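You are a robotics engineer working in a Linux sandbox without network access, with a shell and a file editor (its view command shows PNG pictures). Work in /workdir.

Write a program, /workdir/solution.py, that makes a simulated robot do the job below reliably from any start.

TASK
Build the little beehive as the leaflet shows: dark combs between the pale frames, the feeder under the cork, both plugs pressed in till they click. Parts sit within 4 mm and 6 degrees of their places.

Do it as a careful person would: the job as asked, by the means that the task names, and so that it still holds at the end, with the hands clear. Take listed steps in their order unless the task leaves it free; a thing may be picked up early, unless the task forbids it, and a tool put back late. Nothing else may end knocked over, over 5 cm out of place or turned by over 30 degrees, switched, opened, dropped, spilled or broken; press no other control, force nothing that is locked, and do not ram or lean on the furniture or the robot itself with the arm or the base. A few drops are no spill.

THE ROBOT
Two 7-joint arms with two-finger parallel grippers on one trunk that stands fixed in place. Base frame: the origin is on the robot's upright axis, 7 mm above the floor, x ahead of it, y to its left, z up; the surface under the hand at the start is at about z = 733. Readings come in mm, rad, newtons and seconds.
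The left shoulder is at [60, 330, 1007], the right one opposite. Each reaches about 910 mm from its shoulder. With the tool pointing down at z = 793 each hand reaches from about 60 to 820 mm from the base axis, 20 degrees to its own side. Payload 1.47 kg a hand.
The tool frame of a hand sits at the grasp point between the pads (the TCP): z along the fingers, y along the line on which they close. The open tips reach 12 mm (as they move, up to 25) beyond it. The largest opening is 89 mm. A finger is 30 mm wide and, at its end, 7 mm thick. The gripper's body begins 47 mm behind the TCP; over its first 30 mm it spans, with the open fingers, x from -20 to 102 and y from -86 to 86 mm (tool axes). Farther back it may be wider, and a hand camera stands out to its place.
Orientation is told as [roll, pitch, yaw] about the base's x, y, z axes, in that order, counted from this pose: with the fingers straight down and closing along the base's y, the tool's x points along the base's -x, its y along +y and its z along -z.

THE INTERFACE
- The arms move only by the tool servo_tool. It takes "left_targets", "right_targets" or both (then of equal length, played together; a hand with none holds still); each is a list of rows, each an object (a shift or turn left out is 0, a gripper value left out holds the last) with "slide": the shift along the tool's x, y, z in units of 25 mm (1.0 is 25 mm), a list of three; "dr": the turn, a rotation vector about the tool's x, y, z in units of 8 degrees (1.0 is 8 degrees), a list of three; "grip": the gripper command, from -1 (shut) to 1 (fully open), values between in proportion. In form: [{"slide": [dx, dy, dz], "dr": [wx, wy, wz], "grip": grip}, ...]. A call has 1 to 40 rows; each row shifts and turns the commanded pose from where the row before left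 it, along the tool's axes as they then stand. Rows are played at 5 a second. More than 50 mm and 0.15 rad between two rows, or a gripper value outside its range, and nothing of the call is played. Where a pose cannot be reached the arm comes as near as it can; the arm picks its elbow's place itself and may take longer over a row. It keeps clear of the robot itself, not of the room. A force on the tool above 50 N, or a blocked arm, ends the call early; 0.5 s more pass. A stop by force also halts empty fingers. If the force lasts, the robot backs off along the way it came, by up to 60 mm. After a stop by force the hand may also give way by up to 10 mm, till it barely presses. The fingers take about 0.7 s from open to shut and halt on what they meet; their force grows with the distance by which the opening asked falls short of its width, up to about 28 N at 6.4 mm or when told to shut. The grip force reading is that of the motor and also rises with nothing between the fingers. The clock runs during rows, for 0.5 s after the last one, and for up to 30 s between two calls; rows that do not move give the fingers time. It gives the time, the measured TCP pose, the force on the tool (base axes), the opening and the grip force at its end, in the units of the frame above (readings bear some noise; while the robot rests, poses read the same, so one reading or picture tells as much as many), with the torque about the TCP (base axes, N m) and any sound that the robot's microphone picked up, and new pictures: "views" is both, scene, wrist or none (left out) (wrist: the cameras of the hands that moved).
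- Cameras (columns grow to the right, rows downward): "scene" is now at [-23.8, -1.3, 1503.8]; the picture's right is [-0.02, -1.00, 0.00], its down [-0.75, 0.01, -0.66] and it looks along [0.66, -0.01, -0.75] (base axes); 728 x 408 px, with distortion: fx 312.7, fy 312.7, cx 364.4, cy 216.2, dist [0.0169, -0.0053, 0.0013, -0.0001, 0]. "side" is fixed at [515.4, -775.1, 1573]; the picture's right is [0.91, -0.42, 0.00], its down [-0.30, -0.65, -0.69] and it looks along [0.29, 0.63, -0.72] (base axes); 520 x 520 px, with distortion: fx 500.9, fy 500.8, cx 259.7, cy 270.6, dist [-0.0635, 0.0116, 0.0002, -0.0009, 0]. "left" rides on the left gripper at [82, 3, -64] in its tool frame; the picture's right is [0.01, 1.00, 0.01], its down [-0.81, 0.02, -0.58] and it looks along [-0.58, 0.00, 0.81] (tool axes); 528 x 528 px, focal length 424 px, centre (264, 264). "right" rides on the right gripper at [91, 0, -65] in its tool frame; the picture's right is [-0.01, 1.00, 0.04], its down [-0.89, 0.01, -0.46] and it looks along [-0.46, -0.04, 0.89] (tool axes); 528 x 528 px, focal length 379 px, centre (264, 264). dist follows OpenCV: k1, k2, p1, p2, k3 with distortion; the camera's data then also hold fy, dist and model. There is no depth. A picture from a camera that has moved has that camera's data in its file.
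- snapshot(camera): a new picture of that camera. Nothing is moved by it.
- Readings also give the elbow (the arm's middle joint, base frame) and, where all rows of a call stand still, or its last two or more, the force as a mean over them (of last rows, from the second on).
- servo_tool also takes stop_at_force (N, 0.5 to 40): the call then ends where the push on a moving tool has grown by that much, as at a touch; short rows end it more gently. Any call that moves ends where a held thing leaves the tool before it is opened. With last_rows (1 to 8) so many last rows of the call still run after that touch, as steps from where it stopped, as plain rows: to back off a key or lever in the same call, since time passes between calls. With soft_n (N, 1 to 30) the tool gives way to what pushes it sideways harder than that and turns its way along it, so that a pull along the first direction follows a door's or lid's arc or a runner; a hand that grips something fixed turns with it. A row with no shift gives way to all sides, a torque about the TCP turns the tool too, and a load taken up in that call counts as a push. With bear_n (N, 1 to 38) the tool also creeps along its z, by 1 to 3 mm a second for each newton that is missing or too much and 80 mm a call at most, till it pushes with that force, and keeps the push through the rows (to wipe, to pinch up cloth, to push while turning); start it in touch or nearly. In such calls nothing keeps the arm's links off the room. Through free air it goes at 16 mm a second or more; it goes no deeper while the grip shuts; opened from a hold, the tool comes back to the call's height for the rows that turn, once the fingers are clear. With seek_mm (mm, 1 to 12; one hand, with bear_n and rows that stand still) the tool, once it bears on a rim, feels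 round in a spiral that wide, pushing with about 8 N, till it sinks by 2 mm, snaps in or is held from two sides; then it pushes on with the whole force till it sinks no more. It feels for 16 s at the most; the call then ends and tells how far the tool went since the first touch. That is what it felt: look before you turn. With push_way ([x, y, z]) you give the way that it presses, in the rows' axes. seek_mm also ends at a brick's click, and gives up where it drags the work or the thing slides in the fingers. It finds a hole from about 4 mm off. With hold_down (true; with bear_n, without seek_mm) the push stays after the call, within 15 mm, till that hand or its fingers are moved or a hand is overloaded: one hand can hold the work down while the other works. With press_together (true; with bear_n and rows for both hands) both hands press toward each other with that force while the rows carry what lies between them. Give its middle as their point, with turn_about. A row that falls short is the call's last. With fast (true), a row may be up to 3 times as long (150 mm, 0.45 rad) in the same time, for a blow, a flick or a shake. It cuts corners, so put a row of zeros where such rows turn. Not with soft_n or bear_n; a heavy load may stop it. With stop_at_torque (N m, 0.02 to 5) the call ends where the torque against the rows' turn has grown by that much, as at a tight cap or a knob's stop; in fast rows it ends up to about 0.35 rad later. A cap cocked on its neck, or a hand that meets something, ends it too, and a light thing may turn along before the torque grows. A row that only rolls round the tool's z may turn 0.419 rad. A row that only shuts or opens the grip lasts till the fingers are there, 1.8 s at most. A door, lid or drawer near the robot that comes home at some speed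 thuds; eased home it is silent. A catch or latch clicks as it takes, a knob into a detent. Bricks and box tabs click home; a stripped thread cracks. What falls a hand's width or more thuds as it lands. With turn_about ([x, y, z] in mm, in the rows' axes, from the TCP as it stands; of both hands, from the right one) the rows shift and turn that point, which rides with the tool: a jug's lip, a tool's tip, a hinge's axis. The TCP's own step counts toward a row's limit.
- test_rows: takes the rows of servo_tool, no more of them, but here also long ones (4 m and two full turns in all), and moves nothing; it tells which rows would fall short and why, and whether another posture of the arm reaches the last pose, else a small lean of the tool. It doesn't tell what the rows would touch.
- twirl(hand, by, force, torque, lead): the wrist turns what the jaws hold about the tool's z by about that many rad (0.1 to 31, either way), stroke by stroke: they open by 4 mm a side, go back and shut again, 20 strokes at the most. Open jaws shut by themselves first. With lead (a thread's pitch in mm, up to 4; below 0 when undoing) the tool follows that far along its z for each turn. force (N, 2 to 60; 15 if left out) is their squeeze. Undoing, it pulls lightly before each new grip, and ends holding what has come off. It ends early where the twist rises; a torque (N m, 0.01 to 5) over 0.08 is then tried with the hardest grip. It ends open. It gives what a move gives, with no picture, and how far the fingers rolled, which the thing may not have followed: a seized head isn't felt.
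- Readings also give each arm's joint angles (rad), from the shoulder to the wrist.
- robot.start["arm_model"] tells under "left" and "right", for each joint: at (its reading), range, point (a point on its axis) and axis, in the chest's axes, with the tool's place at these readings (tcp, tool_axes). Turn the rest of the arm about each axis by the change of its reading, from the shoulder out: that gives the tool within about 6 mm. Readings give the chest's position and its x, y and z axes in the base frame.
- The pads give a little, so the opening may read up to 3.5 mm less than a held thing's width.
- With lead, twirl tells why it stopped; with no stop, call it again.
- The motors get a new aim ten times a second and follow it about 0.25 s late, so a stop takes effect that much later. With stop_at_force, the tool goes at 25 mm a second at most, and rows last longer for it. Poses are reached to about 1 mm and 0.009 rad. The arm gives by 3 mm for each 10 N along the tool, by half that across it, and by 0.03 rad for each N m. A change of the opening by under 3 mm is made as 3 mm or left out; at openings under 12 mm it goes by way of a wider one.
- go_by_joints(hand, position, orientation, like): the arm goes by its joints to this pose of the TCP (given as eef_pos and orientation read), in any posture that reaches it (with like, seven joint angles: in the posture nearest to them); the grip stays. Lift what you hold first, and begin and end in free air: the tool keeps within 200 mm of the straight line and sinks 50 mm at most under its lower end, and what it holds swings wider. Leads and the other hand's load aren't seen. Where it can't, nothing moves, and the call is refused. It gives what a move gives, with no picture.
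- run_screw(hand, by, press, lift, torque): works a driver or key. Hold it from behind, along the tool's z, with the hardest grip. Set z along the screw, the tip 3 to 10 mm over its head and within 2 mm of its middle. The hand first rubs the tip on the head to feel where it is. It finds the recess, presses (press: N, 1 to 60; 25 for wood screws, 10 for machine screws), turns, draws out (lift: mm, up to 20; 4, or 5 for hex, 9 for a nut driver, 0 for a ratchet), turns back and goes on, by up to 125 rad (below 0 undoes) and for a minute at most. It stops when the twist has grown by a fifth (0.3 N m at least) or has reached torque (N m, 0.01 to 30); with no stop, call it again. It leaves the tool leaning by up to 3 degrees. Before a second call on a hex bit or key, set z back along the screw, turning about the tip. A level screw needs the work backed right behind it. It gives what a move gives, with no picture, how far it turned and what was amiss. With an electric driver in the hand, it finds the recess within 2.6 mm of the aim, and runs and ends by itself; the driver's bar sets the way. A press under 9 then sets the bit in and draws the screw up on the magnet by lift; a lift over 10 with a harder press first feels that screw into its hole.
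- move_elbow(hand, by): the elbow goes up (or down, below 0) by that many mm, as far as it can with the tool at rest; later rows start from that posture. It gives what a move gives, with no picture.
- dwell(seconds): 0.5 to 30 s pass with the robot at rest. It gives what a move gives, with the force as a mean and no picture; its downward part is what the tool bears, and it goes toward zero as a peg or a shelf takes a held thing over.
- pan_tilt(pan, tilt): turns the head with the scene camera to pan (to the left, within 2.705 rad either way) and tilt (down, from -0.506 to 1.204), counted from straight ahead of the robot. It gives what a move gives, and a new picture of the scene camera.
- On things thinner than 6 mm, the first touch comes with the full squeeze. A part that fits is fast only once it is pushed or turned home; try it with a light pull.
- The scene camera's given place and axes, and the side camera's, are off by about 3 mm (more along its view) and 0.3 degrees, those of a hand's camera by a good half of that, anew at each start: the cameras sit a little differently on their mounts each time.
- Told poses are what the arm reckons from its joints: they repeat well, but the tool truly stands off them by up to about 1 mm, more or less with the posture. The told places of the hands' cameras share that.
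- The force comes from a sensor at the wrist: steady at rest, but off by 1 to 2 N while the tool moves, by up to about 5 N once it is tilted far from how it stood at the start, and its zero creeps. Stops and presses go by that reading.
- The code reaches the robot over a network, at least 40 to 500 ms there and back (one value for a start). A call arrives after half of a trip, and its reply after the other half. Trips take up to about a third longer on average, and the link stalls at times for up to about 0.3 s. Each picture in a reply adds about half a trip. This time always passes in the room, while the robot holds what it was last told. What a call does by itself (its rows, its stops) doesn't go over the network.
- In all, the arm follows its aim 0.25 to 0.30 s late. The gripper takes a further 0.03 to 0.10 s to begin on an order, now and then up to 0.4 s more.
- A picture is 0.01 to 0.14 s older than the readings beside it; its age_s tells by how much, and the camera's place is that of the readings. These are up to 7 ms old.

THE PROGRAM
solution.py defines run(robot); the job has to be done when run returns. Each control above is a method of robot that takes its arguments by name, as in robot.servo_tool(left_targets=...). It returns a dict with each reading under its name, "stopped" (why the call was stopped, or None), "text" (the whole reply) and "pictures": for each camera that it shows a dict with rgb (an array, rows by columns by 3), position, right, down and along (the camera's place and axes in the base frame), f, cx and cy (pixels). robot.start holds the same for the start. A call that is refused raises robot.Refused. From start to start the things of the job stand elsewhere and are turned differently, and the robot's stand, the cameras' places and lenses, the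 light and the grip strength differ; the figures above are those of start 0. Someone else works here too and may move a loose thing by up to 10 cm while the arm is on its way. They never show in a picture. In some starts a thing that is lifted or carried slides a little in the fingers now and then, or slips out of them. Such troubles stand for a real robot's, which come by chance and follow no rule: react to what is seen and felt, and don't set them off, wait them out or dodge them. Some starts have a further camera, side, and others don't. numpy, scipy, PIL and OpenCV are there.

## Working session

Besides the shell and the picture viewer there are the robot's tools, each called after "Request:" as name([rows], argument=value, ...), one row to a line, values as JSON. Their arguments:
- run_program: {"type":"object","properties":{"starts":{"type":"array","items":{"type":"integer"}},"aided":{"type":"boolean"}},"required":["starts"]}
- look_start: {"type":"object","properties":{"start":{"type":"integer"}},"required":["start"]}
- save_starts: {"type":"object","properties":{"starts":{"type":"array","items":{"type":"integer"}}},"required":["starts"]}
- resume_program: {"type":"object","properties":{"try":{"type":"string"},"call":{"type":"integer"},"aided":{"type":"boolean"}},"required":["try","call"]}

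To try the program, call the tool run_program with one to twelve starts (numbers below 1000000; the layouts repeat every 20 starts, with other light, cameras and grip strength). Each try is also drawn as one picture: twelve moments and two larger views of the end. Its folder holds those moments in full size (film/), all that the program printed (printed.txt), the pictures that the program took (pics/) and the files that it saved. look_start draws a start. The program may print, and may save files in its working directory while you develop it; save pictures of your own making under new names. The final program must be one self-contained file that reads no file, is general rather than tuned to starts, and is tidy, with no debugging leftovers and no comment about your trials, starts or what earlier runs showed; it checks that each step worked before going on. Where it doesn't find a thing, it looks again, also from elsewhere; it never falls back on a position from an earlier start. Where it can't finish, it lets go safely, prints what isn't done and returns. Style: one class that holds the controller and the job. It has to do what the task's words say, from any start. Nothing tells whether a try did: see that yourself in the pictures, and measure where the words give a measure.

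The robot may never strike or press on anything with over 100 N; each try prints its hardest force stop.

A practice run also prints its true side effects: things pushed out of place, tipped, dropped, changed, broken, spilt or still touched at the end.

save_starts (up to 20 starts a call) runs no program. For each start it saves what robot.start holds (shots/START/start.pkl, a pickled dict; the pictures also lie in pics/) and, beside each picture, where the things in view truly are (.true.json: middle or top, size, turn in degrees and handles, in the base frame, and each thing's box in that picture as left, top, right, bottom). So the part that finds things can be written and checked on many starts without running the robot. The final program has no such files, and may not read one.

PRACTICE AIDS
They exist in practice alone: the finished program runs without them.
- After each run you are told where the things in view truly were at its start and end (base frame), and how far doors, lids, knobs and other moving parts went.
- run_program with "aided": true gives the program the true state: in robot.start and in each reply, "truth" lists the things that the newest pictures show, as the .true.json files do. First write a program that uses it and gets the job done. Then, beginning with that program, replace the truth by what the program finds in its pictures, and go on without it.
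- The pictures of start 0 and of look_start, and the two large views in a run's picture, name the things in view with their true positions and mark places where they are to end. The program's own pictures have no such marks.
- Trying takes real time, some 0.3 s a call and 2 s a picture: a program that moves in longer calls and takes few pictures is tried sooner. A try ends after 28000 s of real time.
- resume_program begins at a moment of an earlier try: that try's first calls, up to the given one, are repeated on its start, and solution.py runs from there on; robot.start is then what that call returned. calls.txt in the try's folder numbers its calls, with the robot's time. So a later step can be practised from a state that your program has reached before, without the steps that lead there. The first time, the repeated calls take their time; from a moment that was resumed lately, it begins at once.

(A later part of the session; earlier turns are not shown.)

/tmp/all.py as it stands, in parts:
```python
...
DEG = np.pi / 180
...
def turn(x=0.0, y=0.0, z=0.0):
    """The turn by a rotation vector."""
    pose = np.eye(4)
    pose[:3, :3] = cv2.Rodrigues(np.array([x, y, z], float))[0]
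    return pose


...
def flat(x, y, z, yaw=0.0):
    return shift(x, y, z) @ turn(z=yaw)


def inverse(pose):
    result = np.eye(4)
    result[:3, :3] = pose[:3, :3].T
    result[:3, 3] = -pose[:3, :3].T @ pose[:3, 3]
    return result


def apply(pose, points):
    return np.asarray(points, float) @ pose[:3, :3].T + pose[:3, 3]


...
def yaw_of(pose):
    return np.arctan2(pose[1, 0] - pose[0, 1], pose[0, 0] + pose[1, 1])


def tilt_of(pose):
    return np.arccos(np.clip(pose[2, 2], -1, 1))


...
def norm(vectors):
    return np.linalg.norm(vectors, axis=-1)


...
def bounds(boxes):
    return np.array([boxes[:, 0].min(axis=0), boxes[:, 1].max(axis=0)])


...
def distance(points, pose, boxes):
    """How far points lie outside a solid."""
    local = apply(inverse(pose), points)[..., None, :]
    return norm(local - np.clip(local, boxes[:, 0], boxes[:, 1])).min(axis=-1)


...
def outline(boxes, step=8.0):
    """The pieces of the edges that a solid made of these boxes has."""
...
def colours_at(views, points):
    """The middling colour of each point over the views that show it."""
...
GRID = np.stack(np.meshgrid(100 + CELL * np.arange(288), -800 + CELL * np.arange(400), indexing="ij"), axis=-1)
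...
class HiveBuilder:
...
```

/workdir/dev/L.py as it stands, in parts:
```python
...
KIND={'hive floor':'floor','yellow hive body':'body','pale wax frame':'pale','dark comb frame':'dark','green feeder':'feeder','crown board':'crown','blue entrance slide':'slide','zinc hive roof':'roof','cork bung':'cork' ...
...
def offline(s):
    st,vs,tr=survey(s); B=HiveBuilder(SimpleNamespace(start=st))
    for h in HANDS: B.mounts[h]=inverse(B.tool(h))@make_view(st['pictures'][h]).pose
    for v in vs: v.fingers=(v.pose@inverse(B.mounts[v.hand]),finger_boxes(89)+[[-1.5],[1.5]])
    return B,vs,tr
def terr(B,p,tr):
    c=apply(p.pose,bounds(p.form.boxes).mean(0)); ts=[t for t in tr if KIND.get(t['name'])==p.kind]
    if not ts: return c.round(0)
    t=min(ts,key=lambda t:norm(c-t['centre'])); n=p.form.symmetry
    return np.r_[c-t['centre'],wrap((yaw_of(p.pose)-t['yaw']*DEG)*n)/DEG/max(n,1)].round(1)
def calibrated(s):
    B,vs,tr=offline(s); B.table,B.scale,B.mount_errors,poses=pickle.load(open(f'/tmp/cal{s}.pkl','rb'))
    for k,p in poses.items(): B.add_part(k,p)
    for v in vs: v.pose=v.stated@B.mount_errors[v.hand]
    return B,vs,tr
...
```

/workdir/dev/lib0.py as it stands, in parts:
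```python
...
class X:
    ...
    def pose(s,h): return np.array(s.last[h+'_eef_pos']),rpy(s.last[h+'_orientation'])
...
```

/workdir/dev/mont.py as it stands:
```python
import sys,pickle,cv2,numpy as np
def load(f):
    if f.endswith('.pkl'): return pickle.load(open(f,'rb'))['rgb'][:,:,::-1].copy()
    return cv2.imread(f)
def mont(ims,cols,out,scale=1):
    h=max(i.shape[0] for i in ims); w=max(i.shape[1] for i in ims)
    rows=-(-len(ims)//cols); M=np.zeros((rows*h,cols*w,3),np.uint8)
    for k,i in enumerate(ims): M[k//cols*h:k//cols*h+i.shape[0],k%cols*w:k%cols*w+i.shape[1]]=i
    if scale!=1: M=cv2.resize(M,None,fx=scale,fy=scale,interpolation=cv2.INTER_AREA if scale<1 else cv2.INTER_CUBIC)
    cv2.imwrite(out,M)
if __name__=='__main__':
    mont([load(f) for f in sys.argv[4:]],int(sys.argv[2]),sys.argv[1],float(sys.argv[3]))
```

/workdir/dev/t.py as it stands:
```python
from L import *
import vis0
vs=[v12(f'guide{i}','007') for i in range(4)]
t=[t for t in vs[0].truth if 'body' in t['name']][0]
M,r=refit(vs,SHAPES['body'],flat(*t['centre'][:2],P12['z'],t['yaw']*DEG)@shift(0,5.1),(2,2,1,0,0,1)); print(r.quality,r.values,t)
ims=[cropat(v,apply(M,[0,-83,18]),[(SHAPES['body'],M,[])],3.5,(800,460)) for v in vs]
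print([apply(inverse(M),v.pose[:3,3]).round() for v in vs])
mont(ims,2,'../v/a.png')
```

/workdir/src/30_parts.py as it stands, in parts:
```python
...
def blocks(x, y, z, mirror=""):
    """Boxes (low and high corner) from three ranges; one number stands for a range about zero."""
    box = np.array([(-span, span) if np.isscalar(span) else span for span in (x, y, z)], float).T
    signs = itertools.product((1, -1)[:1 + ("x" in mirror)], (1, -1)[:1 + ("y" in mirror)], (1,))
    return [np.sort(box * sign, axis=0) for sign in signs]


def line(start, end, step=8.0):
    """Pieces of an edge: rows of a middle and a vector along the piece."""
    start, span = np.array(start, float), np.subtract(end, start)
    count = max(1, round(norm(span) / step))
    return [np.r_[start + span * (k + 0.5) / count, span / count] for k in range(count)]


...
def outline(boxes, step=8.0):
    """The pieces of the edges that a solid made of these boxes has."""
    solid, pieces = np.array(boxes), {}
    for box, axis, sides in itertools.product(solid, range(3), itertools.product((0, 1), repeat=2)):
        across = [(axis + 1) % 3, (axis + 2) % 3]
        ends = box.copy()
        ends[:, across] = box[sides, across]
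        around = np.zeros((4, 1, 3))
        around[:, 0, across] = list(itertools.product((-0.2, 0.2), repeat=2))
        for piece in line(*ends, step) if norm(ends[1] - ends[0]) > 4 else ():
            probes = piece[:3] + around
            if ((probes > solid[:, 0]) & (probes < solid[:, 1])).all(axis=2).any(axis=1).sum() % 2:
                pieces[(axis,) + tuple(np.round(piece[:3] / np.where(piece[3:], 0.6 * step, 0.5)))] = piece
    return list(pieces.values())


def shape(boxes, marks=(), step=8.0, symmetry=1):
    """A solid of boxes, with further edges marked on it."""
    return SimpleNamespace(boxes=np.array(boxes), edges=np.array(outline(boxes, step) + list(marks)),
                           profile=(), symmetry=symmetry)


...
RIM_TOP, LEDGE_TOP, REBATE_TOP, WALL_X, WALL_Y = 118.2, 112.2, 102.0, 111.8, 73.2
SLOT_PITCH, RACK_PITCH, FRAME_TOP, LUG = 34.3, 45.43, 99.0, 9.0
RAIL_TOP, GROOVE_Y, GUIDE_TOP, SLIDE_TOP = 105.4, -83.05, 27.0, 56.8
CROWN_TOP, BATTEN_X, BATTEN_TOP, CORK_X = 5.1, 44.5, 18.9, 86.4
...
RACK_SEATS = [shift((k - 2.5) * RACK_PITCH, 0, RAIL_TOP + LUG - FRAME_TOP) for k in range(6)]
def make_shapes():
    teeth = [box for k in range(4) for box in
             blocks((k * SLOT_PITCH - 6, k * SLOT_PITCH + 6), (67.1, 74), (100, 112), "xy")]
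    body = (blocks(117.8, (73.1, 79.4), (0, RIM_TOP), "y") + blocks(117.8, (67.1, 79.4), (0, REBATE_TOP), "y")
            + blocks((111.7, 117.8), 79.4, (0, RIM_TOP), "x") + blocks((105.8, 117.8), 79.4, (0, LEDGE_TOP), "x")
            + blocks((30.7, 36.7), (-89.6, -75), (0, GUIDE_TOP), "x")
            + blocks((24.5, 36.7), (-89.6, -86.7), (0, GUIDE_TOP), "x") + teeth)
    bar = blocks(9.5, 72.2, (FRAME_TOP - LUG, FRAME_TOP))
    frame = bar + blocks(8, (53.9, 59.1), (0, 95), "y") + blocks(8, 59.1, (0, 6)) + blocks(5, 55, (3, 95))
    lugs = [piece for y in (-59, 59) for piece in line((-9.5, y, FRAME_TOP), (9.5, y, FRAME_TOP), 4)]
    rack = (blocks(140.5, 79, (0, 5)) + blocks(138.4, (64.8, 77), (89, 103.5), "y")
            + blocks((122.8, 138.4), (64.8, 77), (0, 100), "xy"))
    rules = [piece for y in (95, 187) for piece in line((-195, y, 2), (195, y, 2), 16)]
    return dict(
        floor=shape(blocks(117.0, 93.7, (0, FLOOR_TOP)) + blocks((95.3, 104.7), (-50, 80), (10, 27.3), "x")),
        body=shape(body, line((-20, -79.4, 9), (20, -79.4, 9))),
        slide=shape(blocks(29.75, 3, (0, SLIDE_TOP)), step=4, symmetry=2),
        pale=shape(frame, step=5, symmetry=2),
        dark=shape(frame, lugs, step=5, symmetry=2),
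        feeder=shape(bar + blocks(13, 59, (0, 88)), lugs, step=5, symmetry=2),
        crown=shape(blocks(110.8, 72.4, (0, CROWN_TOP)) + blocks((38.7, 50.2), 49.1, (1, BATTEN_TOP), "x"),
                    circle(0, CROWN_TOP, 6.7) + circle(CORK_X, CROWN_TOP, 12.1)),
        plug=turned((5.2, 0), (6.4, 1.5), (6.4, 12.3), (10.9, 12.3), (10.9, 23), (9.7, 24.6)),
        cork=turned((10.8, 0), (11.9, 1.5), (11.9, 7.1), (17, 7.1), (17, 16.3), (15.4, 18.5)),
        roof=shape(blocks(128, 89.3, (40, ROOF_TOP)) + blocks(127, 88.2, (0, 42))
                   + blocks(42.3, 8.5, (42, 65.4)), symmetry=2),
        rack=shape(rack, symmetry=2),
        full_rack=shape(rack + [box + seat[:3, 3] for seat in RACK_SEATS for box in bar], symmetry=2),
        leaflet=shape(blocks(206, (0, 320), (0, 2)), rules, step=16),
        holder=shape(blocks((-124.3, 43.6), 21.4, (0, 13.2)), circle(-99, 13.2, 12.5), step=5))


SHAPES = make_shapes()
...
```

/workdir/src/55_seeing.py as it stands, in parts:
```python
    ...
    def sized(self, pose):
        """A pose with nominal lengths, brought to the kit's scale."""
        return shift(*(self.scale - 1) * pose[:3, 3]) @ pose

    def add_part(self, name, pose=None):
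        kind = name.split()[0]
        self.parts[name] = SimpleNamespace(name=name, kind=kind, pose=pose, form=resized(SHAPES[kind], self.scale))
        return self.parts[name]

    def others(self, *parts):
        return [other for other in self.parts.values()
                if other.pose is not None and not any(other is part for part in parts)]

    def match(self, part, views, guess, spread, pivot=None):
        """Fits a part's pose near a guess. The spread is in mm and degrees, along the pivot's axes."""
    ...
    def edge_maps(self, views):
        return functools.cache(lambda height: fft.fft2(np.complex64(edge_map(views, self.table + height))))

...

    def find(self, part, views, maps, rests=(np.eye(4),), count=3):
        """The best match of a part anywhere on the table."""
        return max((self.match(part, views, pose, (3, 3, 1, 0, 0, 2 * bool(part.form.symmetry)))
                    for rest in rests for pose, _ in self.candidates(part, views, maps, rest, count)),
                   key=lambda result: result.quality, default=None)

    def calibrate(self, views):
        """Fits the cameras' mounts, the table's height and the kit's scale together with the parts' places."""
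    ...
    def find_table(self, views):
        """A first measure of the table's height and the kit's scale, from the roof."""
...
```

View /workdir/v/a.png

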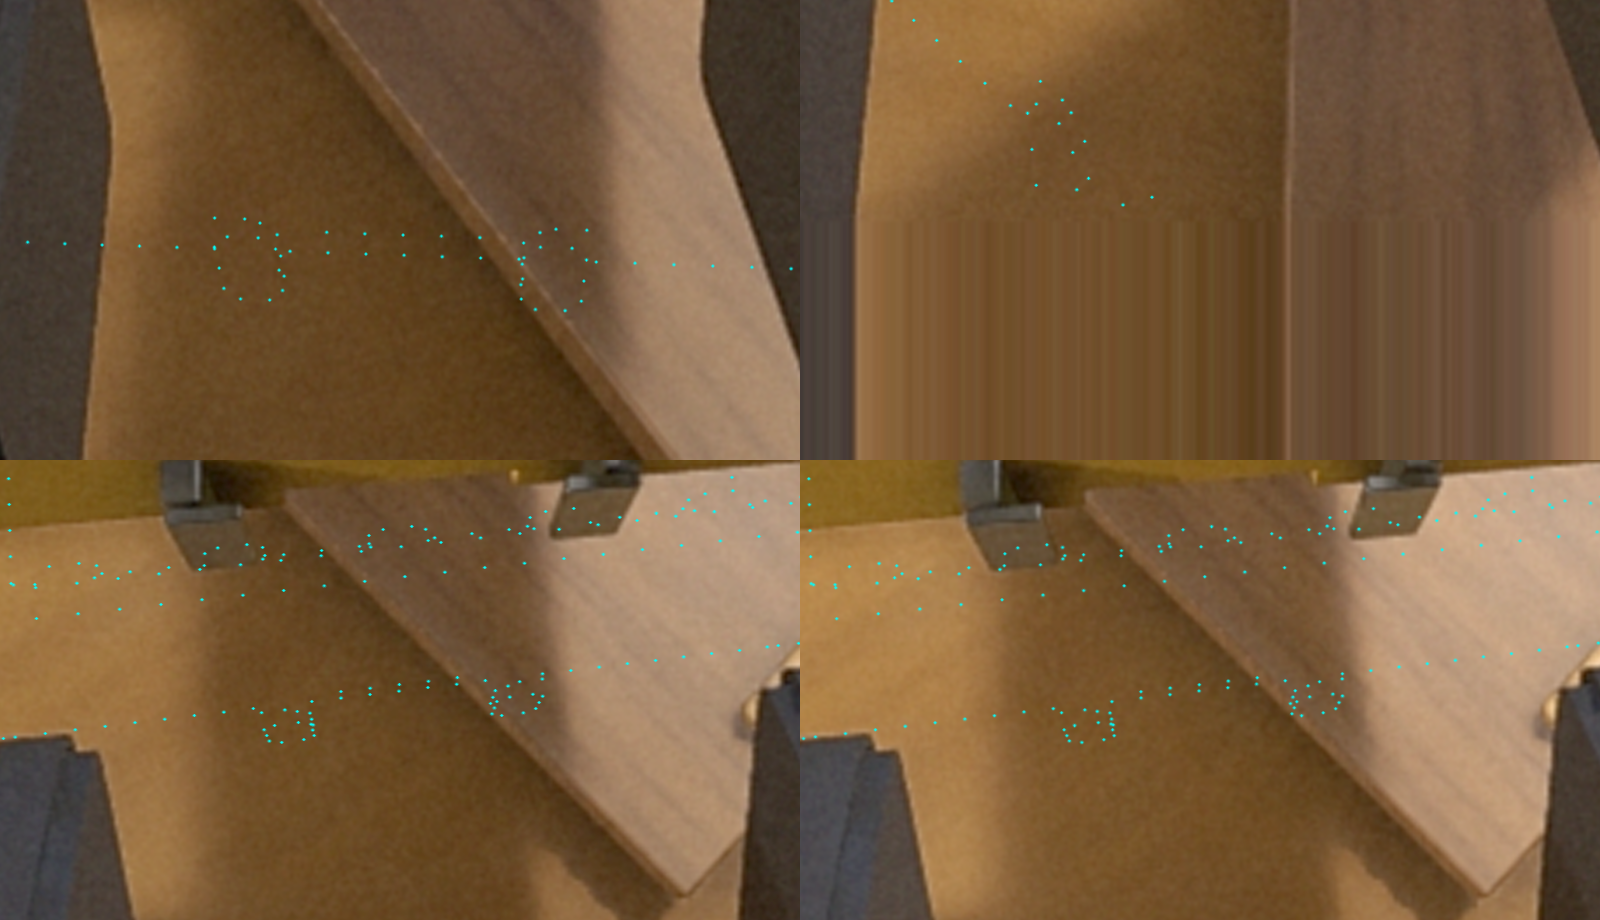

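```bash
cd /workdir/dev && sed -i "s/P12\['z'\],t\['yaw'\]\*DEG)@shift(0,5.1),(2,2,1,0,0,1)/896,t['yaw']*DEG)@shift(0,5.1),(2,2,2,2,2,1)/; s/for v in vs\]\$/for v in vs[:3]]/; s/3.5,(800,460)/3,(700,400)/" t.py && python3 t.py
```

```text
0.6838130125507823 [ 0.25  0.09 -0.13  0.68 -0.46 -0.26] {'name': 'yellow hive body', 'centre': [538.0, -33.0, 955.0], 'size': [236.0, 169.0, 119.0], 'yaw': 150.0, 'tilt': 2, 'foot_top_z': [892.0, 1018.0]}
[array([  21., -219.,  142.]), array([ 132., -199.,   85.]), array([  -6., -152.,  233.]), array([  -5., -152.,  233.])]
```

View /workdir/v/a.png

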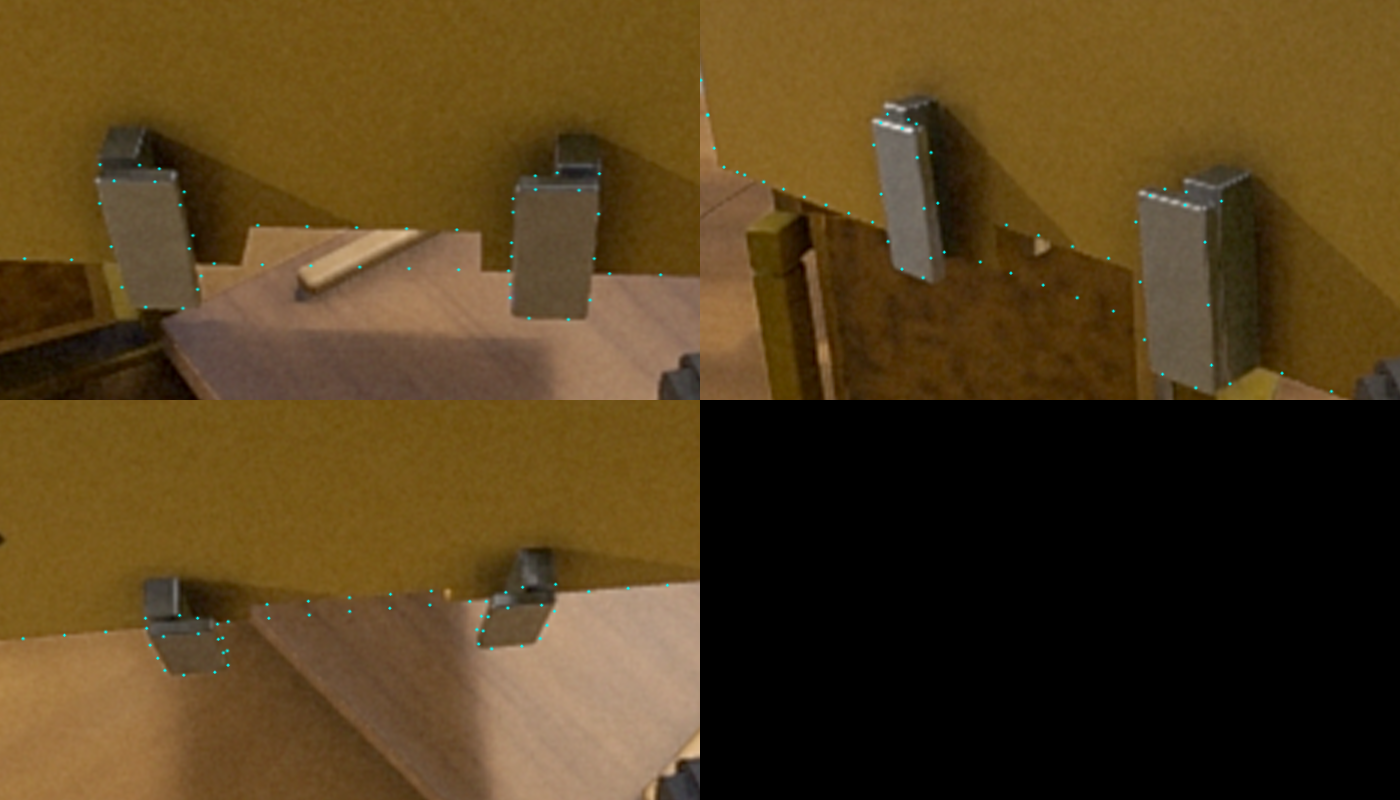

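```bash
cd /workdir/dev && python3 - <<'E'
s=open('../src/30_parts.py').read()
a=s.index("    body = (blocks"); b=s.index("    bar = blocks")
s=s[:a]+'''    body = (blocks(117.8, (73.1, 79.4), (100, RIM_TOP), "y") + blocks(117.8, (67.1, 79.4), (9, REBATE_TOP), "y")
            + blocks((111.7, 117.8), 79.4, (100, RIM_TOP), "x") + blocks((105.8, 117.8), 79.4, (0, LEDGE_TOP), "x")
            + blocks(110, (67.1, 79.4), (0, 12)) + blocks((20, 110), (-79.4, -67.1), (0, 12), "x")
            + blocks((30.7, 36.7), (-86.9, -79), (0, GUIDE_TOP), "x")
            + blocks((24.5, 36.7), (-89.6, -86.7), (0, 26.7), "x") + teeth)
'''+s[b:]
s=s.replace("shape(body, line((-20, -79.4, 9), (20, -79.4, 9)))","shape(body)").replace("-83.05, 27.0","-83.05, 29.5")
s=s.replace("    count = max(1, round(norm(span) / step))","    count = max(2, round(norm(span) / step))")
s=s.replace("np.where(piece[3:], 0.6 * step, 0.5)","np.where(piece[3:], 2.5, 0.5)")
open('../src/30_parts.py','w').write(s)
s=open('../src/55_seeing.py').read()
s+='''    def table_top(self, views):
        """The outline of what has the table's colour, with the parts that lie on it."""
        points = np.insert(GRID[::2, ::2], 2, self.table, axis=2)
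        colours = colours_at(views, points.reshape(-1, 3)).reshape(points.shape)[..., 1:]
        near = np.min([distance(points, part.pose, bounds(part.form.boxes)[None])
                       for part in self.others() if part.kind != "leaflet"], axis=0)
        usual = np.nanmedian(colours[(near > 20) & (near < 100)], axis=0)
        alike = cv2.morphologyEx(np.uint8((norm(colours - usual) < 0.4 * norm(usual)) | (near < 8)),
                                 cv2.MORPH_OPEN, np.ones((5, 5)))
        largest = max(cv2.findContours(alike, cv2.RETR_EXTERNAL, cv2.CHAIN_APPROX_NONE)[0], key=cv2.contourArea)
        corners = cv2.convexHull(largest)[:, 0]
        return np.float32(points[corners[:, 1], corners[:, 0], :2])

    def turn_about(self, part, views):
        """Turns a nearly symmetric part half round if the views favour that. Gives how plain the choice is."""
        results = [self.match(part, views, part.pose @ turn(z=yaw), (1, 1, 0, 0, 0, 0.3)) for yaw in (0, np.pi)]
        part.pose = max(results, key=lambda result: result.merit).pose
        return abs(results[0].merit - results[1].merit)

    def sort_frames(self, views):
        """Names what hangs in the rack by the colour of its top bar."""
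        seats = [self.parts["rack"].pose @ self.sized(seat) for seat in RACK_SEATS]
        spots = self.scale * np.array([(x, y, FRAME_TOP) for x in (-3, 3) for y in (-52, -49, -25, 25, 49, 52)])
        light, red, _ = np.transpose([np.nanmean(colours_at(views, apply(seat, spots)), axis=0) for seat in seats])
        paleness = np.where(red == red.min(), np.inf, light - red)
        for index, name in zip(np.argsort(paleness), ("dark 1", "dark 2", "dark 3", "pale 1", "pale 2", "feeder")):
            self.add_part(name, seats[index])
        return np.sort(paleness)

'''
open('../src/55_seeing.py','w').write(s)
E
cat > t.py <<'E'
from L import *
for s in map(int,sys.argv[1:]):
    B,vs,tr=calibrated(s); t0=time.time(); o=[s]; maps=B.edge_maps(vs)
    B.add_part('rack',B.parts.pop('full_rack').pose); o.append(B.sort_frames(vs)[:5])
    for k in ('floor','body','crown'): o.append(round(B.turn_about(B.parts[k],vs)))
    for k in ('leaflet','slide','plug','cork'):
        p=B.add_part(k); r=B.find(p,vs,maps,(turn(x=55*DEG),) if k=='leaflet' else (np.eye(4),),6); p.pose=r.pose; o.append(f'{k} {r.quality:.2f}')
        if k=='leaflet':
            r=B.match(p,vs,p.pose,(4,4,3,4,4,2)); o+=[round(r.quality,2),round(tilt_of(r.pose)/DEG),r.pose[:3,3].round()-[0,0,round(B.table)]]
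        else: o.append(colours_at(vs,apply(p.pose,[[0,0,.75*p.form.boxes[:,1,2].max()]]))[0,1:])
        if k=='slide': h=B.add_part('holder',p.pose); o.append(round(B.turn_about(h,vs)))
    o+=[f'\n  !! {p.name} {terr(B,p,tr)}' for p in B.others() if p.kind in KIND.values() and abs(terr(B,p,tr)).max()>2.5]
    top=B.table_top(vs)
    pts=np.insert(GRID[::2,::2],2,B.table,axis=2); c=np.nan_to_num(colours_at(vs,pts.reshape(-1,3))).reshape(pts.shape)
    im=np.clip(1.3*(np.exp(c@np.linalg.inv(np.array([[1/3,1/3,1/3],[1.4,-1.4,0],[.5,.5,-1]])).T)-20),0,255).astype(np.uint8)[:,:,::-1]; im=cv2.resize(im,None,fx=2,fy=2)
    px=lambda P:np.int32((P[:,:2]-GRID[0,0])/4)[:,::-1]
    cv2.polylines(im,[px(top)],True,(0,255,0))
    for p in B.others(): cv2.polylines(im,[cv2.convexHull(px(apply(p.pose,list(itertools.product(*bounds(p.form.boxes).T)))).copy())],True,(255,255,0))
    cv2.imwrite(f'/tmp/top{s}.png',im[::-1,::-1])
    print(*o,'t',round(time.time()-t0),flush=True)
E
(python3 t.py $(seq 40 49) >/tmp/o1 & python3 t.py $(seq 50 59) >/tmp/o2; wait; cat /tmp/o1 /tmp/o2); python3 mont.py ../v/a.png 4 1 /tmp/top*.png
```

```text
40 [4.09 4.1  4.18 4.66 4.72] 121 84 88 leaflet 0.55 0.77 60 [937. 171.   5.] slide 0.61 [-0.28 -0.39] 403 plug 0.66 [1.4  0.99] cork 0.60 [0.41 0.49] t 6
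41 [4.18 4.18 4.19 4.8  4.82] 86 101 72 leaflet 0.60 0.6 55 [906. 101.   1.] slide 0.58 [-0.36 -0.32] 345 plug 0.59 [1.28 0.79] cork 0.60 [0.4  0.44] t 6
42 [3.79 3.81 3.85 4.38 4.41] 102 51 90 leaflet 0.32 0.41 57 [942. 219.   1.] slide 0.63 [-0.3  -0.34] 384 plug 0.64 [1.3  0.82] cork 0.67 [0.31 0.53] t 6
43 [4.1  4.12 4.17 4.72 4.76] 111 69 85 leaflet 0.29 0.48 57 [1106. -301.  -11.] slide 0.52 [-0.38 -0.44] 340 plug 0.58 [1.42 0.79] cork 0.53 [0.34 0.52] t 5
44 [4.12 4.13 4.15 4.76 4.82] 139 61 100 leaflet 0.32 0.33 55 [884. 184.   2.] slide 0.60 [-0.36 -0.34] 304 plug 0.60 [1.44 0.67] cork 0.61 [0.4  0.58] t 6
45 [4.02 4.02 4.03 4.54 4.56] 117 45 74 leaflet 0.33 0.45 58 [928. 179.   1.] slide 0.53 [-0.26 -0.38] 364 plug 0.57 [1.41 0.46] cork 0.56 [0.36 0.51] t 5
46 [4.15 4.2  4.21 4.84 4.88] 111 97 77 leaflet 0.46 0.66 61 [892. 201.   0.] slide 0.57 [-0.27 -0.25] 273 plug 0.51 [1.32 0.83] cork 0.59 [0.42 0.59] t 6
47 [4.03 4.05 4.05 4.65 4.67] 112 119 109 leaflet 0.40 0.51 55 [1080. -546.    1.] slide 0.63 [-0.33 -0.34] 209 plug 0.66 [1.67 0.96] cork 0.64 [0.42 0.72] t 6
48 [4.   4.04 4.06 4.51 4.62] 135 11 59 leaflet 0.59 0.61 54 [996.   7.   1.] slide 0.55 [-0.27 -0.32] 447 plug 0.57 [1.5  0.65] cork 0.57 [0.36 0.51] t 5
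49 [3.87 3.9  3.9  4.4  4.49] 125 81 89 leaflet 0.24 0.38 59 [944. 163.  -4.] slide 0.49 [-0.23 -0.27] 329 plug 0.49 [1.49 0.78] cork 0.55 [0.52 0.62] t 5
50 [4.02 4.02 4.05 4.63 4.67] 127 52 87 leaflet 0.29 0.31 57 [925.  48.   4.] slide 0.65 [-0.4  -0.36] 360 plug 0.68 [1.44 1.28] cork 0.62 [0.35 0.56] t 6
51 [4.11 4.12 4.14 4.73 4.79] 113 54 69 leaflet 0.36 0.53 55 [1113. -517.   -2.] slide 0.48 [-0.34 -0.29] 284 plug 0.54 [1.29 0.93] cork 0.52 [0.26 0.7 ] t 5
52 [4.11 4.13 4.13 4.76 4.78] 107 62 54 leaflet 0.23 0.31 61 [737. 726. -11.] slide 0.54 [-0.3  -0.38] 255 plug 0.52 [1.32 0.68] cork 0.55 [0.31 0.49] t 5
53 [4.06 4.1  4.12 4.68 4.79] 84 85 85 leaflet 0.45 0.55 59 [916. -18.  -2.] slide 0.53 [-0.39 -0.42] 313 plug 0.58 [1.28 0.56] cork 0.56 [0.26 0.5 ] t 5
54 [4.17 4.23 4.23 4.86 4.93] 96 108 76 leaflet 0.25 0.26 55 [1115. -108.    0.] slide 0.58 [-0.2  -0.28] 351 plug 0.54 [1.39 0.6 ] cork 0.60 [0.47 0.61] 
  !! slide [-0.4  0.5  2.8 -0.3] t 6
55 [4.1  4.11 4.12 4.75 4.81] 108 52 109 leaflet 0.36 0.61 56 [1091. -480.    4.] slide 0.59 [-0.41 -0.4 ] 496 plug 0.63 [1.3  0.75] cork 0.56 [0.19 0.48] t 5
56 [4.05 4.08 4.12 4.68 4.77] 113 57 82 leaflet 0.32 0.42 56 [1034.  -57.    3.] slide 0.56 [-0.36 -0.38] 389 plug 0.59 [1.37 0.67] cork 0.55 [0.32 0.49] t 5
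57 [4.11 4.16 4.23 4.58 4.77] 134 80 106 leaflet 0.30 0.41 59 [1035.  185.    3.] slide 0.66 [-0.42 -0.36] 455 plug 0.65 [1.26 0.83] cork 0.51 [0.28 0.6 ] t 5
58 [3.94 3.94 3.98 4.37 4.47] 110 85 76 leaflet 0.17 0.33 57 [958. 251.   2.] slide 0.49 [-0.34 -0.37] 248 plug 0.51 [1.64 0.49] cork 0.53 [0.38 0.47] t 5
59 [4.15 4.17 4.18 4.67 4.76] 60 42 77 leaflet 0.30 0.37 56 [1099. -192.    7.] slide 0.50 [-0.27 -0.3 ] 44 plug 0.54 [1.35 0.75] cork 0.52 [0.35 0.49] t 5
```

View /workdir/v/a.png

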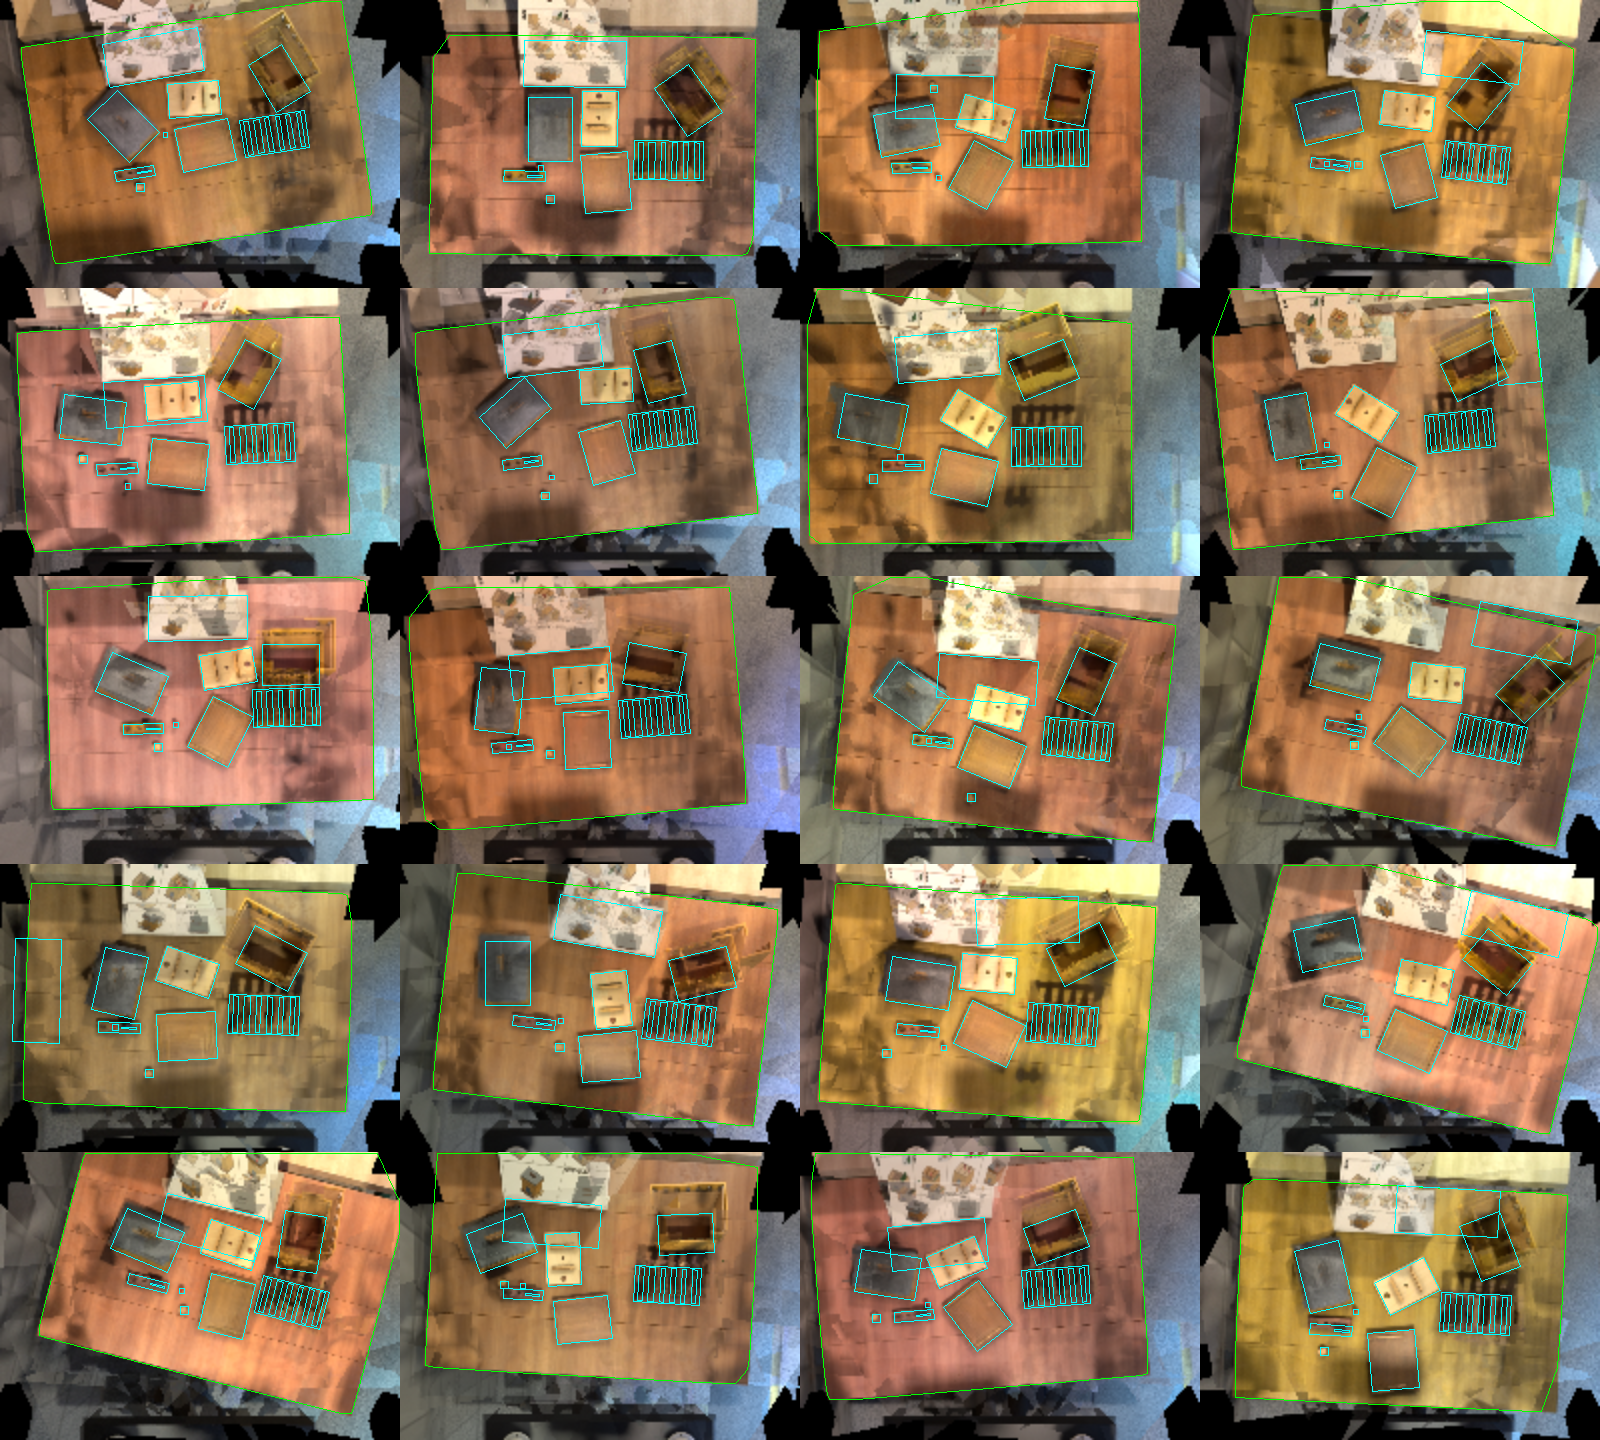

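```bash
cd /workdir/dev && python3 - <<'E'
s=open('../src/30_parts.py').read()
s=s.replace("    rules = [piece for y in (95, 187) for piece in line((-195, y, 2), (195, y, 2), 16)]\n","")
s=s.replace("leaflet=shape(blocks(206, (0, 320), (0, 2)), rules, step=16)","leaflet=shape(blocks((0, 340), 212, (-60, 2)), step=100)")
open('../src/30_parts.py','w').write(s)
s=open('../src/55_seeing.py').read()
a=s.index("    def table_top("); b=s.index("    def turn_about(")
s=s[:a]+'''    def map_table(self, views):
        """Finds the table's outline by its colour, and the leaflet that leans on it by its whiteness."""
        points = np.insert(GRID[::2, ::2], 2, self.table, axis=2)
        colours = colours_at(views, points.reshape(-1, 3)).reshape(points.shape)
        near = np.min([distance(points, part.pose, bounds(part.form.boxes)[None]) for part in self.others()], axis=0)
        usual = np.nanmedian(colours[(near > 20) & (near < 100)], axis=0)
        colours[near < 8] = usual
        alike = np.uint8(norm((colours - usual)[..., 1:]) < 0.4 * norm(usual[1:]))
        patches, _ = cv2.findContours(cv2.morphologyEx(alike, cv2.MORPH_OPEN, np.ones((5, 5))),
                                      cv2.RETR_EXTERNAL, cv2.CHAIN_APPROX_NONE)
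        corners = cv2.convexHull(max(patches, key=cv2.contourArea))[:, 0]
        self.table_edge = np.float32(points[corners[:, 1], corners[:, 0], :2])

        whiteness = colours[..., 0] - norm(colours[..., 1:]) - usual[0] + norm(usual[1:])
        whiteness = np.clip(np.nan_to_num(whiteness), 0.3, 1.0)
        around = np.insert(GRID[:162:2, :162:2] - GRID[80, 80], 2, 0, axis=2)
        found = []
        for yaw in np.arange(-24, 25, 2) * DEG:
            x, y, _ = np.moveaxis(apply(turn(z=-yaw), around), -1, 0)
            sheet = (x > 0) & (np.abs(y) < 206)
            scores = cv2.filter2D(whiteness, -1, (2.0 * sheet - 1) * (np.abs(x - 10) < 70) * (np.abs(y) < 260))
            found.append((scores.max(), flat(*points.reshape(-1, 3)[scores.argmax()], yaw) @ turn(y=-60 * DEG)))
        self.add_part("leaflet", max(found, key=lambda item: item[0])[1]).form = SHAPES["leaflet"]

'''+s[b:]
s=s.replace("        return np.sort(paleness)\n","")
s+='''    def take_stock(self, views):
        """Finds everything on the table in the views. Gives the name of a thing that it misses, if any."""
        self.parts = {}
        self.find_table(views)
        for names, least in ((("roof", "crown", "floor", "body", "full_rack"), 0.27), (("slide", "plug", "cork"), 0.36)):
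            maps = self.edge_maps(views)
            for name in names:
                result = self.find(self.add_part(name), views, maps)
                if result is None or result.quality < least:
                    return name
                self.parts[name].pose = result.pose
            if "full_rack" in names:
                self.calibrate(views)
                self.add_part("rack", self.parts.pop("full_rack").pose)
                self.sort_frames(views)
        slide = self.parts["slide"].pose
        self.add_part("holder", flat(*slide[:2, 3], self.table, yaw_of(slide)))
        for name in ("floor", "body", "crown", "holder"):
            self.parts[name].facing = self.turn_about(self.parts[name], views)
        self.map_table(views)
        return None

'''
s=s.replace("rests=(np.eye(4),), count=3","rests=(np.eye(4),), count=4")
open('../src/55_seeing.py','w').write(s)
E
cat >> L.py <<'E'
def stock(s):
    st,B=pickle.load(open(f'/workdir/dev/stock/{s}.pkl','rb')); b=HiveBuilder(SimpleNamespace(start=st)); b.__dict__.update(B)
    for p in list(b.parts.values()):
        if p.kind!='leaflet': b.add_part(p.name,p.pose)
    return b
def plan_image(B,extra=(),k=.3):
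    im=np.full((int(1000*k),int(1500*k),3),255,np.uint8); px=lambda P:np.int32(np.c_[750-P[:,1],1150-P[:,0]]*k)
    cv2.polylines(im,[px(B.table_edge)],True,(0,160,0))
    for M,bx,c in [(p.pose,p.form.boxes,(90,90,90)) for p in B.others()]+list(extra):
        for b in bx: cv2.polylines(im,[cv2.convexHull(px(apply(M,list(itertools.product(*b.T)))).copy())],True,c)
    return im
E
mkdir -p stock; cat > mkstock.py <<'E'
from L import *
for s in map(int,sys.argv[1:]):
    B,vs,tr=offline(s); t0=time.time(); miss=B.take_stock(vs)
    L=inverse(B.parts['rack'].pose)@B.parts['leaflet'].pose
    print(s,miss,L[:2,3].round(),round(yaw_of(L)/DEG),*[f'!! {p.name} {terr(B,p,tr)}' for p in B.others() if p.kind in KIND.values() and abs(terr(B,p,tr)).max()>2.5],round(time.time()-t0),end=' | ')
    st={k:v for k,v in B.robot.start.items() if k!='pictures'}
    pickle.dump((st,{k:getattr(B,k) for k in ('table','scale','mounts','mount_errors','parts','table_edge')}),open(f'stock/{s%20}.pkl','wb'))
E
(python3 mkstock.py $(seq 40 49) >/tmp/o1 & python3 mkstock.py $(seq 50 59) >/tmp/o2; wait; cat /tmp/o1 /tmp/o2)
```

```text
40 None [ 426. -293.] -89 18 | 41 None [ 383. -294.] -91 21 | 42 None [ 432. -288.] -89 19 | 43 None [ 400. -281.] -90 17 | 44 None [-165. -535.] -89 18 | 45 None [ 380. -290.] -91 15 | 46 None [ 384. -279.] -87 20 | 47 None [ 426. -304.] -92 19 | 48 None [ 347. -281.] -90 18 | 49 None [ 394. -286.] -91 16 | 50 None [ 399. -293.] -88 18 | 51 None [ 444. -301.] -91 16 | 52 None [-144. -537.] -90 16 | 53 None [ 341. -260.] -93 18 | 54 None [ 480. -287.] -94 !! slide [-0.4  0.5  2.8 -0.3] 16 | 55 None [ -90. -535.] -90 16 | 56 None [ 371. -286.] -89 17 | 57 None [ 465. -291.] -93 17 | 58 None [ 429. -286.] -88 16 | 59 None [ 381. -301.] -91 18 | 
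```

```bash
cd /workdir/dev && python3 - <<'E'
s=open('../src/55_seeing.py').read()
s=s.replace('''            sheet = (x > 0) & (np.abs(y) < 206)
            scores = cv2.filter2D(whiteness, -1, (2.0 * sheet - 1) * (np.abs(x - 10) < 70) * (np.abs(y) < 260))
''','''            weights = np.where(np.abs(y) < 206, np.sign(x), -2) * (np.abs(x - 20) < 60) * (np.abs(y) < 290)
            scores = cv2.filter2D(whiteness, -1, weights)
''').replace("np.clip(np.nan_to_num(whiteness), 0.3, 1.0)","np.clip(np.nan_to_num(whiteness), 0.4, 1.3)")
open('../src/55_seeing.py','w').write(s)
E
cat > t.py <<'E'
from L import *
for s in range(40,60):
    B,vs,tr=calibrated(s); B.map_table(vs); L=inverse(B.parts['full_rack'].pose)@B.parts['leaflet'].pose
    print(s,L[:2,3].round(),round(yaw_of(L)/DEG),end='|')
    st,d=pickle.load(open(f'stock/{s%20}.pkl','rb')); d['parts']['leaflet']=B.parts['leaflet']; pickle.dump((st,d),open(f'stock/{s%20}.pkl','wb'))
E
python3 t.py
```

```text
40 [ 426. -293.] -89|41 [ 383. -286.] -93|42 [ 448. -289.] -95|43 [ 408. -280.] -90|44 [-173. -526.] -79|45 [ 388. -291.] -93|46 [ 384. -279.] -87|47 [ 426. -304.] -92|48 [ 347. -281.] -88|49 [ 394. -286.] -91|50 [ 399. -293.] -88|51 [ 444. -301.] -91|52 [ 369. -304.] -92|53 [ 341. -260.] -93|54 [ 489. -302.] -100|55 [ -57. -535.] -90|56 [ 371. -286.] -89|57 [ 465. -291.] -91|58 [ 437. -287.] -90|59 [ 381. -301.] -91|
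```

```bash
cd /workdir/dev && cat > t.py <<'E'
from L import *
ims=[]
for s in (44,55,54,42,52,48):
    B,vs,tr=calibrated(s)
    points = np.insert(GRID[::2, ::2], 2, B.table, axis=2); colours = colours_at(vs, points.reshape(-1, 3)).reshape(points.shape)
    usual=np.nanmedian(colours[30:100,40:160].reshape(-1,3),axis=0)
    w=colours[..., 0] - norm(colours[..., 1:]) - usual[0] + norm(usual[1:]); c=norm(colours[...,1:])/norm(usual[1:])
    ims+=[cv2.applyColorMap(np.uint8(np.clip(np.nan_to_num(a),0,1)*255),cv2.COLORMAP_JET)[::-1,::-1] for a in (w/2,c)]
mont(ims,4,'../v/a.png',1.6)
E
python3 t.py
```

```text
(no output)
```

View /workdir/v/a.png

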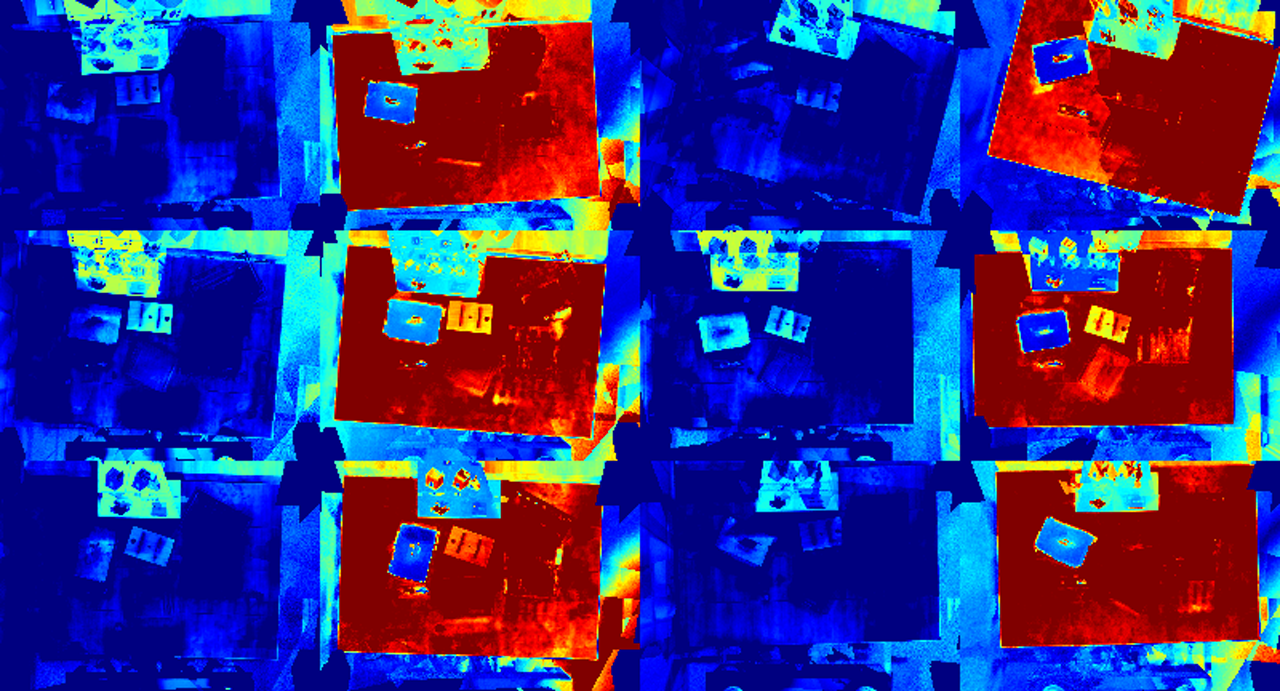

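```bash
cd /workdir/dev && python3 - <<'E'
s=open('../src/55_seeing.py').read()
s=s.replace("scores = cv2.filter2D(whiteness, -1, weights)\n","scores = np.where(inland, cv2.filter2D(whiteness, -1, weights), -np.inf)\n").replace("np.clip(np.nan_to_num(whiteness), 0.4, 1.3)","np.clip(np.nan_to_num(whiteness, nan=1.0), 0.3, 0.8)\n        inland = self.inland(points) > 90").replace("np.sign(x), -2)","np.sign(x), -1)")
s=s.replace("    def turn_about(",'''    def inland(self, points):
        """How far points lie inside the table's outline."""
        normals = (np.roll(self.table_edge, -1, axis=0) - self.table_edge)[:, ::-1] * [1, -1]
        normals *= np.sign(np.sum(normals * (self.table_edge.mean(axis=0) - self.table_edge)))
        return np.min((points[..., :2] @ normals.T - np.sum(normals * self.table_edge, axis=1)) / norm(normals), axis=-1)

    def turn_about(''')
open('../src/55_seeing.py','w').write(s)
E
cat > t.py <<'E'
from L import *
for s in range(40,60):
    B,vs,tr=calibrated(s); B.map_table(vs); L=inverse(B.parts['full_rack'].pose)@B.parts['leaflet'].pose
    print(s,L[:2,3].round(),round(yaw_of(L)/DEG),end='|')
    st,d=pickle.load(open(f'stock/{s%20}.pkl','rb')); d['parts']['leaflet']=B.parts['leaflet']; pickle.dump((st,d),open(f'stock/{s%20}.pkl','wb'))
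print(B.arms['left'],B.mounts)
E
python3 t.py
```

```text
40 [ 426. -293.] -89|41 [ 383. -294.] -91|42 [ 432. -288.] -89|43 [ 408. -280.] -90|44 [ 402. -277.] -89|45 [ 372. -290.] -91|46 [ 384. -279.] -87|47 [ 426. -304.] -92|48 [ 347. -281.] -90|49 [ 394. -286.] -91|50 [ 399. -293.] -88|51 [ 444. -301.] -91|52 [ 369. -304.] -90|53 [ 341. -260.] -93|54 [ 480. -287.] -94|55 [ 386. -294.] -90|56 [ 371. -286.] -89|57 [ 465. -291.] -93|58 [ 437. -287.] -88|59 [ 381. -301.] -91|namespace(shoulder=array([  60.1,  330. , 1007.1]), signs=array([-1.,  1., -1.,  1., -1.,  1., -1.]), limits=array([[-3.05,  3.05],
       [-2.02,  2.06],
       [-3.05,  3.05],
       [-0.05,  3.16],
       [-3.05,  3.05],
       [-1.66,  3.11],
       [-3.05,  3.05]]), upper=array([ 52.55,  -0.  , 292.97]), fore=array([-77.43,   0.  , 342.44]), hand=array([-76.01,   0.  , 246.76]), tool=array([[-1., -0.,  0.],
       [ 0., -1.,  0.],
       [ 0.,  0.,  1.]])) {'left': array([[  0.01,  -0.9 ,  -0.44,  87.21],
       [  1.  ,  -0.02,   0.06,   5.26],
       [ -0.07,  -0.44,   0.89, -67.79],
       [  0.  ,   0.  ,   0.  ,   1.  ]]), 'right': array([[  0.1 ,  -0.88,  -0.47,  85.8 ],
       [  1.  ,   0.09,   0.03,  -3.8 ],
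       [  0.01,  -0.47,   0.88, -64.3 ],
       [  0.  ,   0.  ,   0.  ,   1.  ]])}
```

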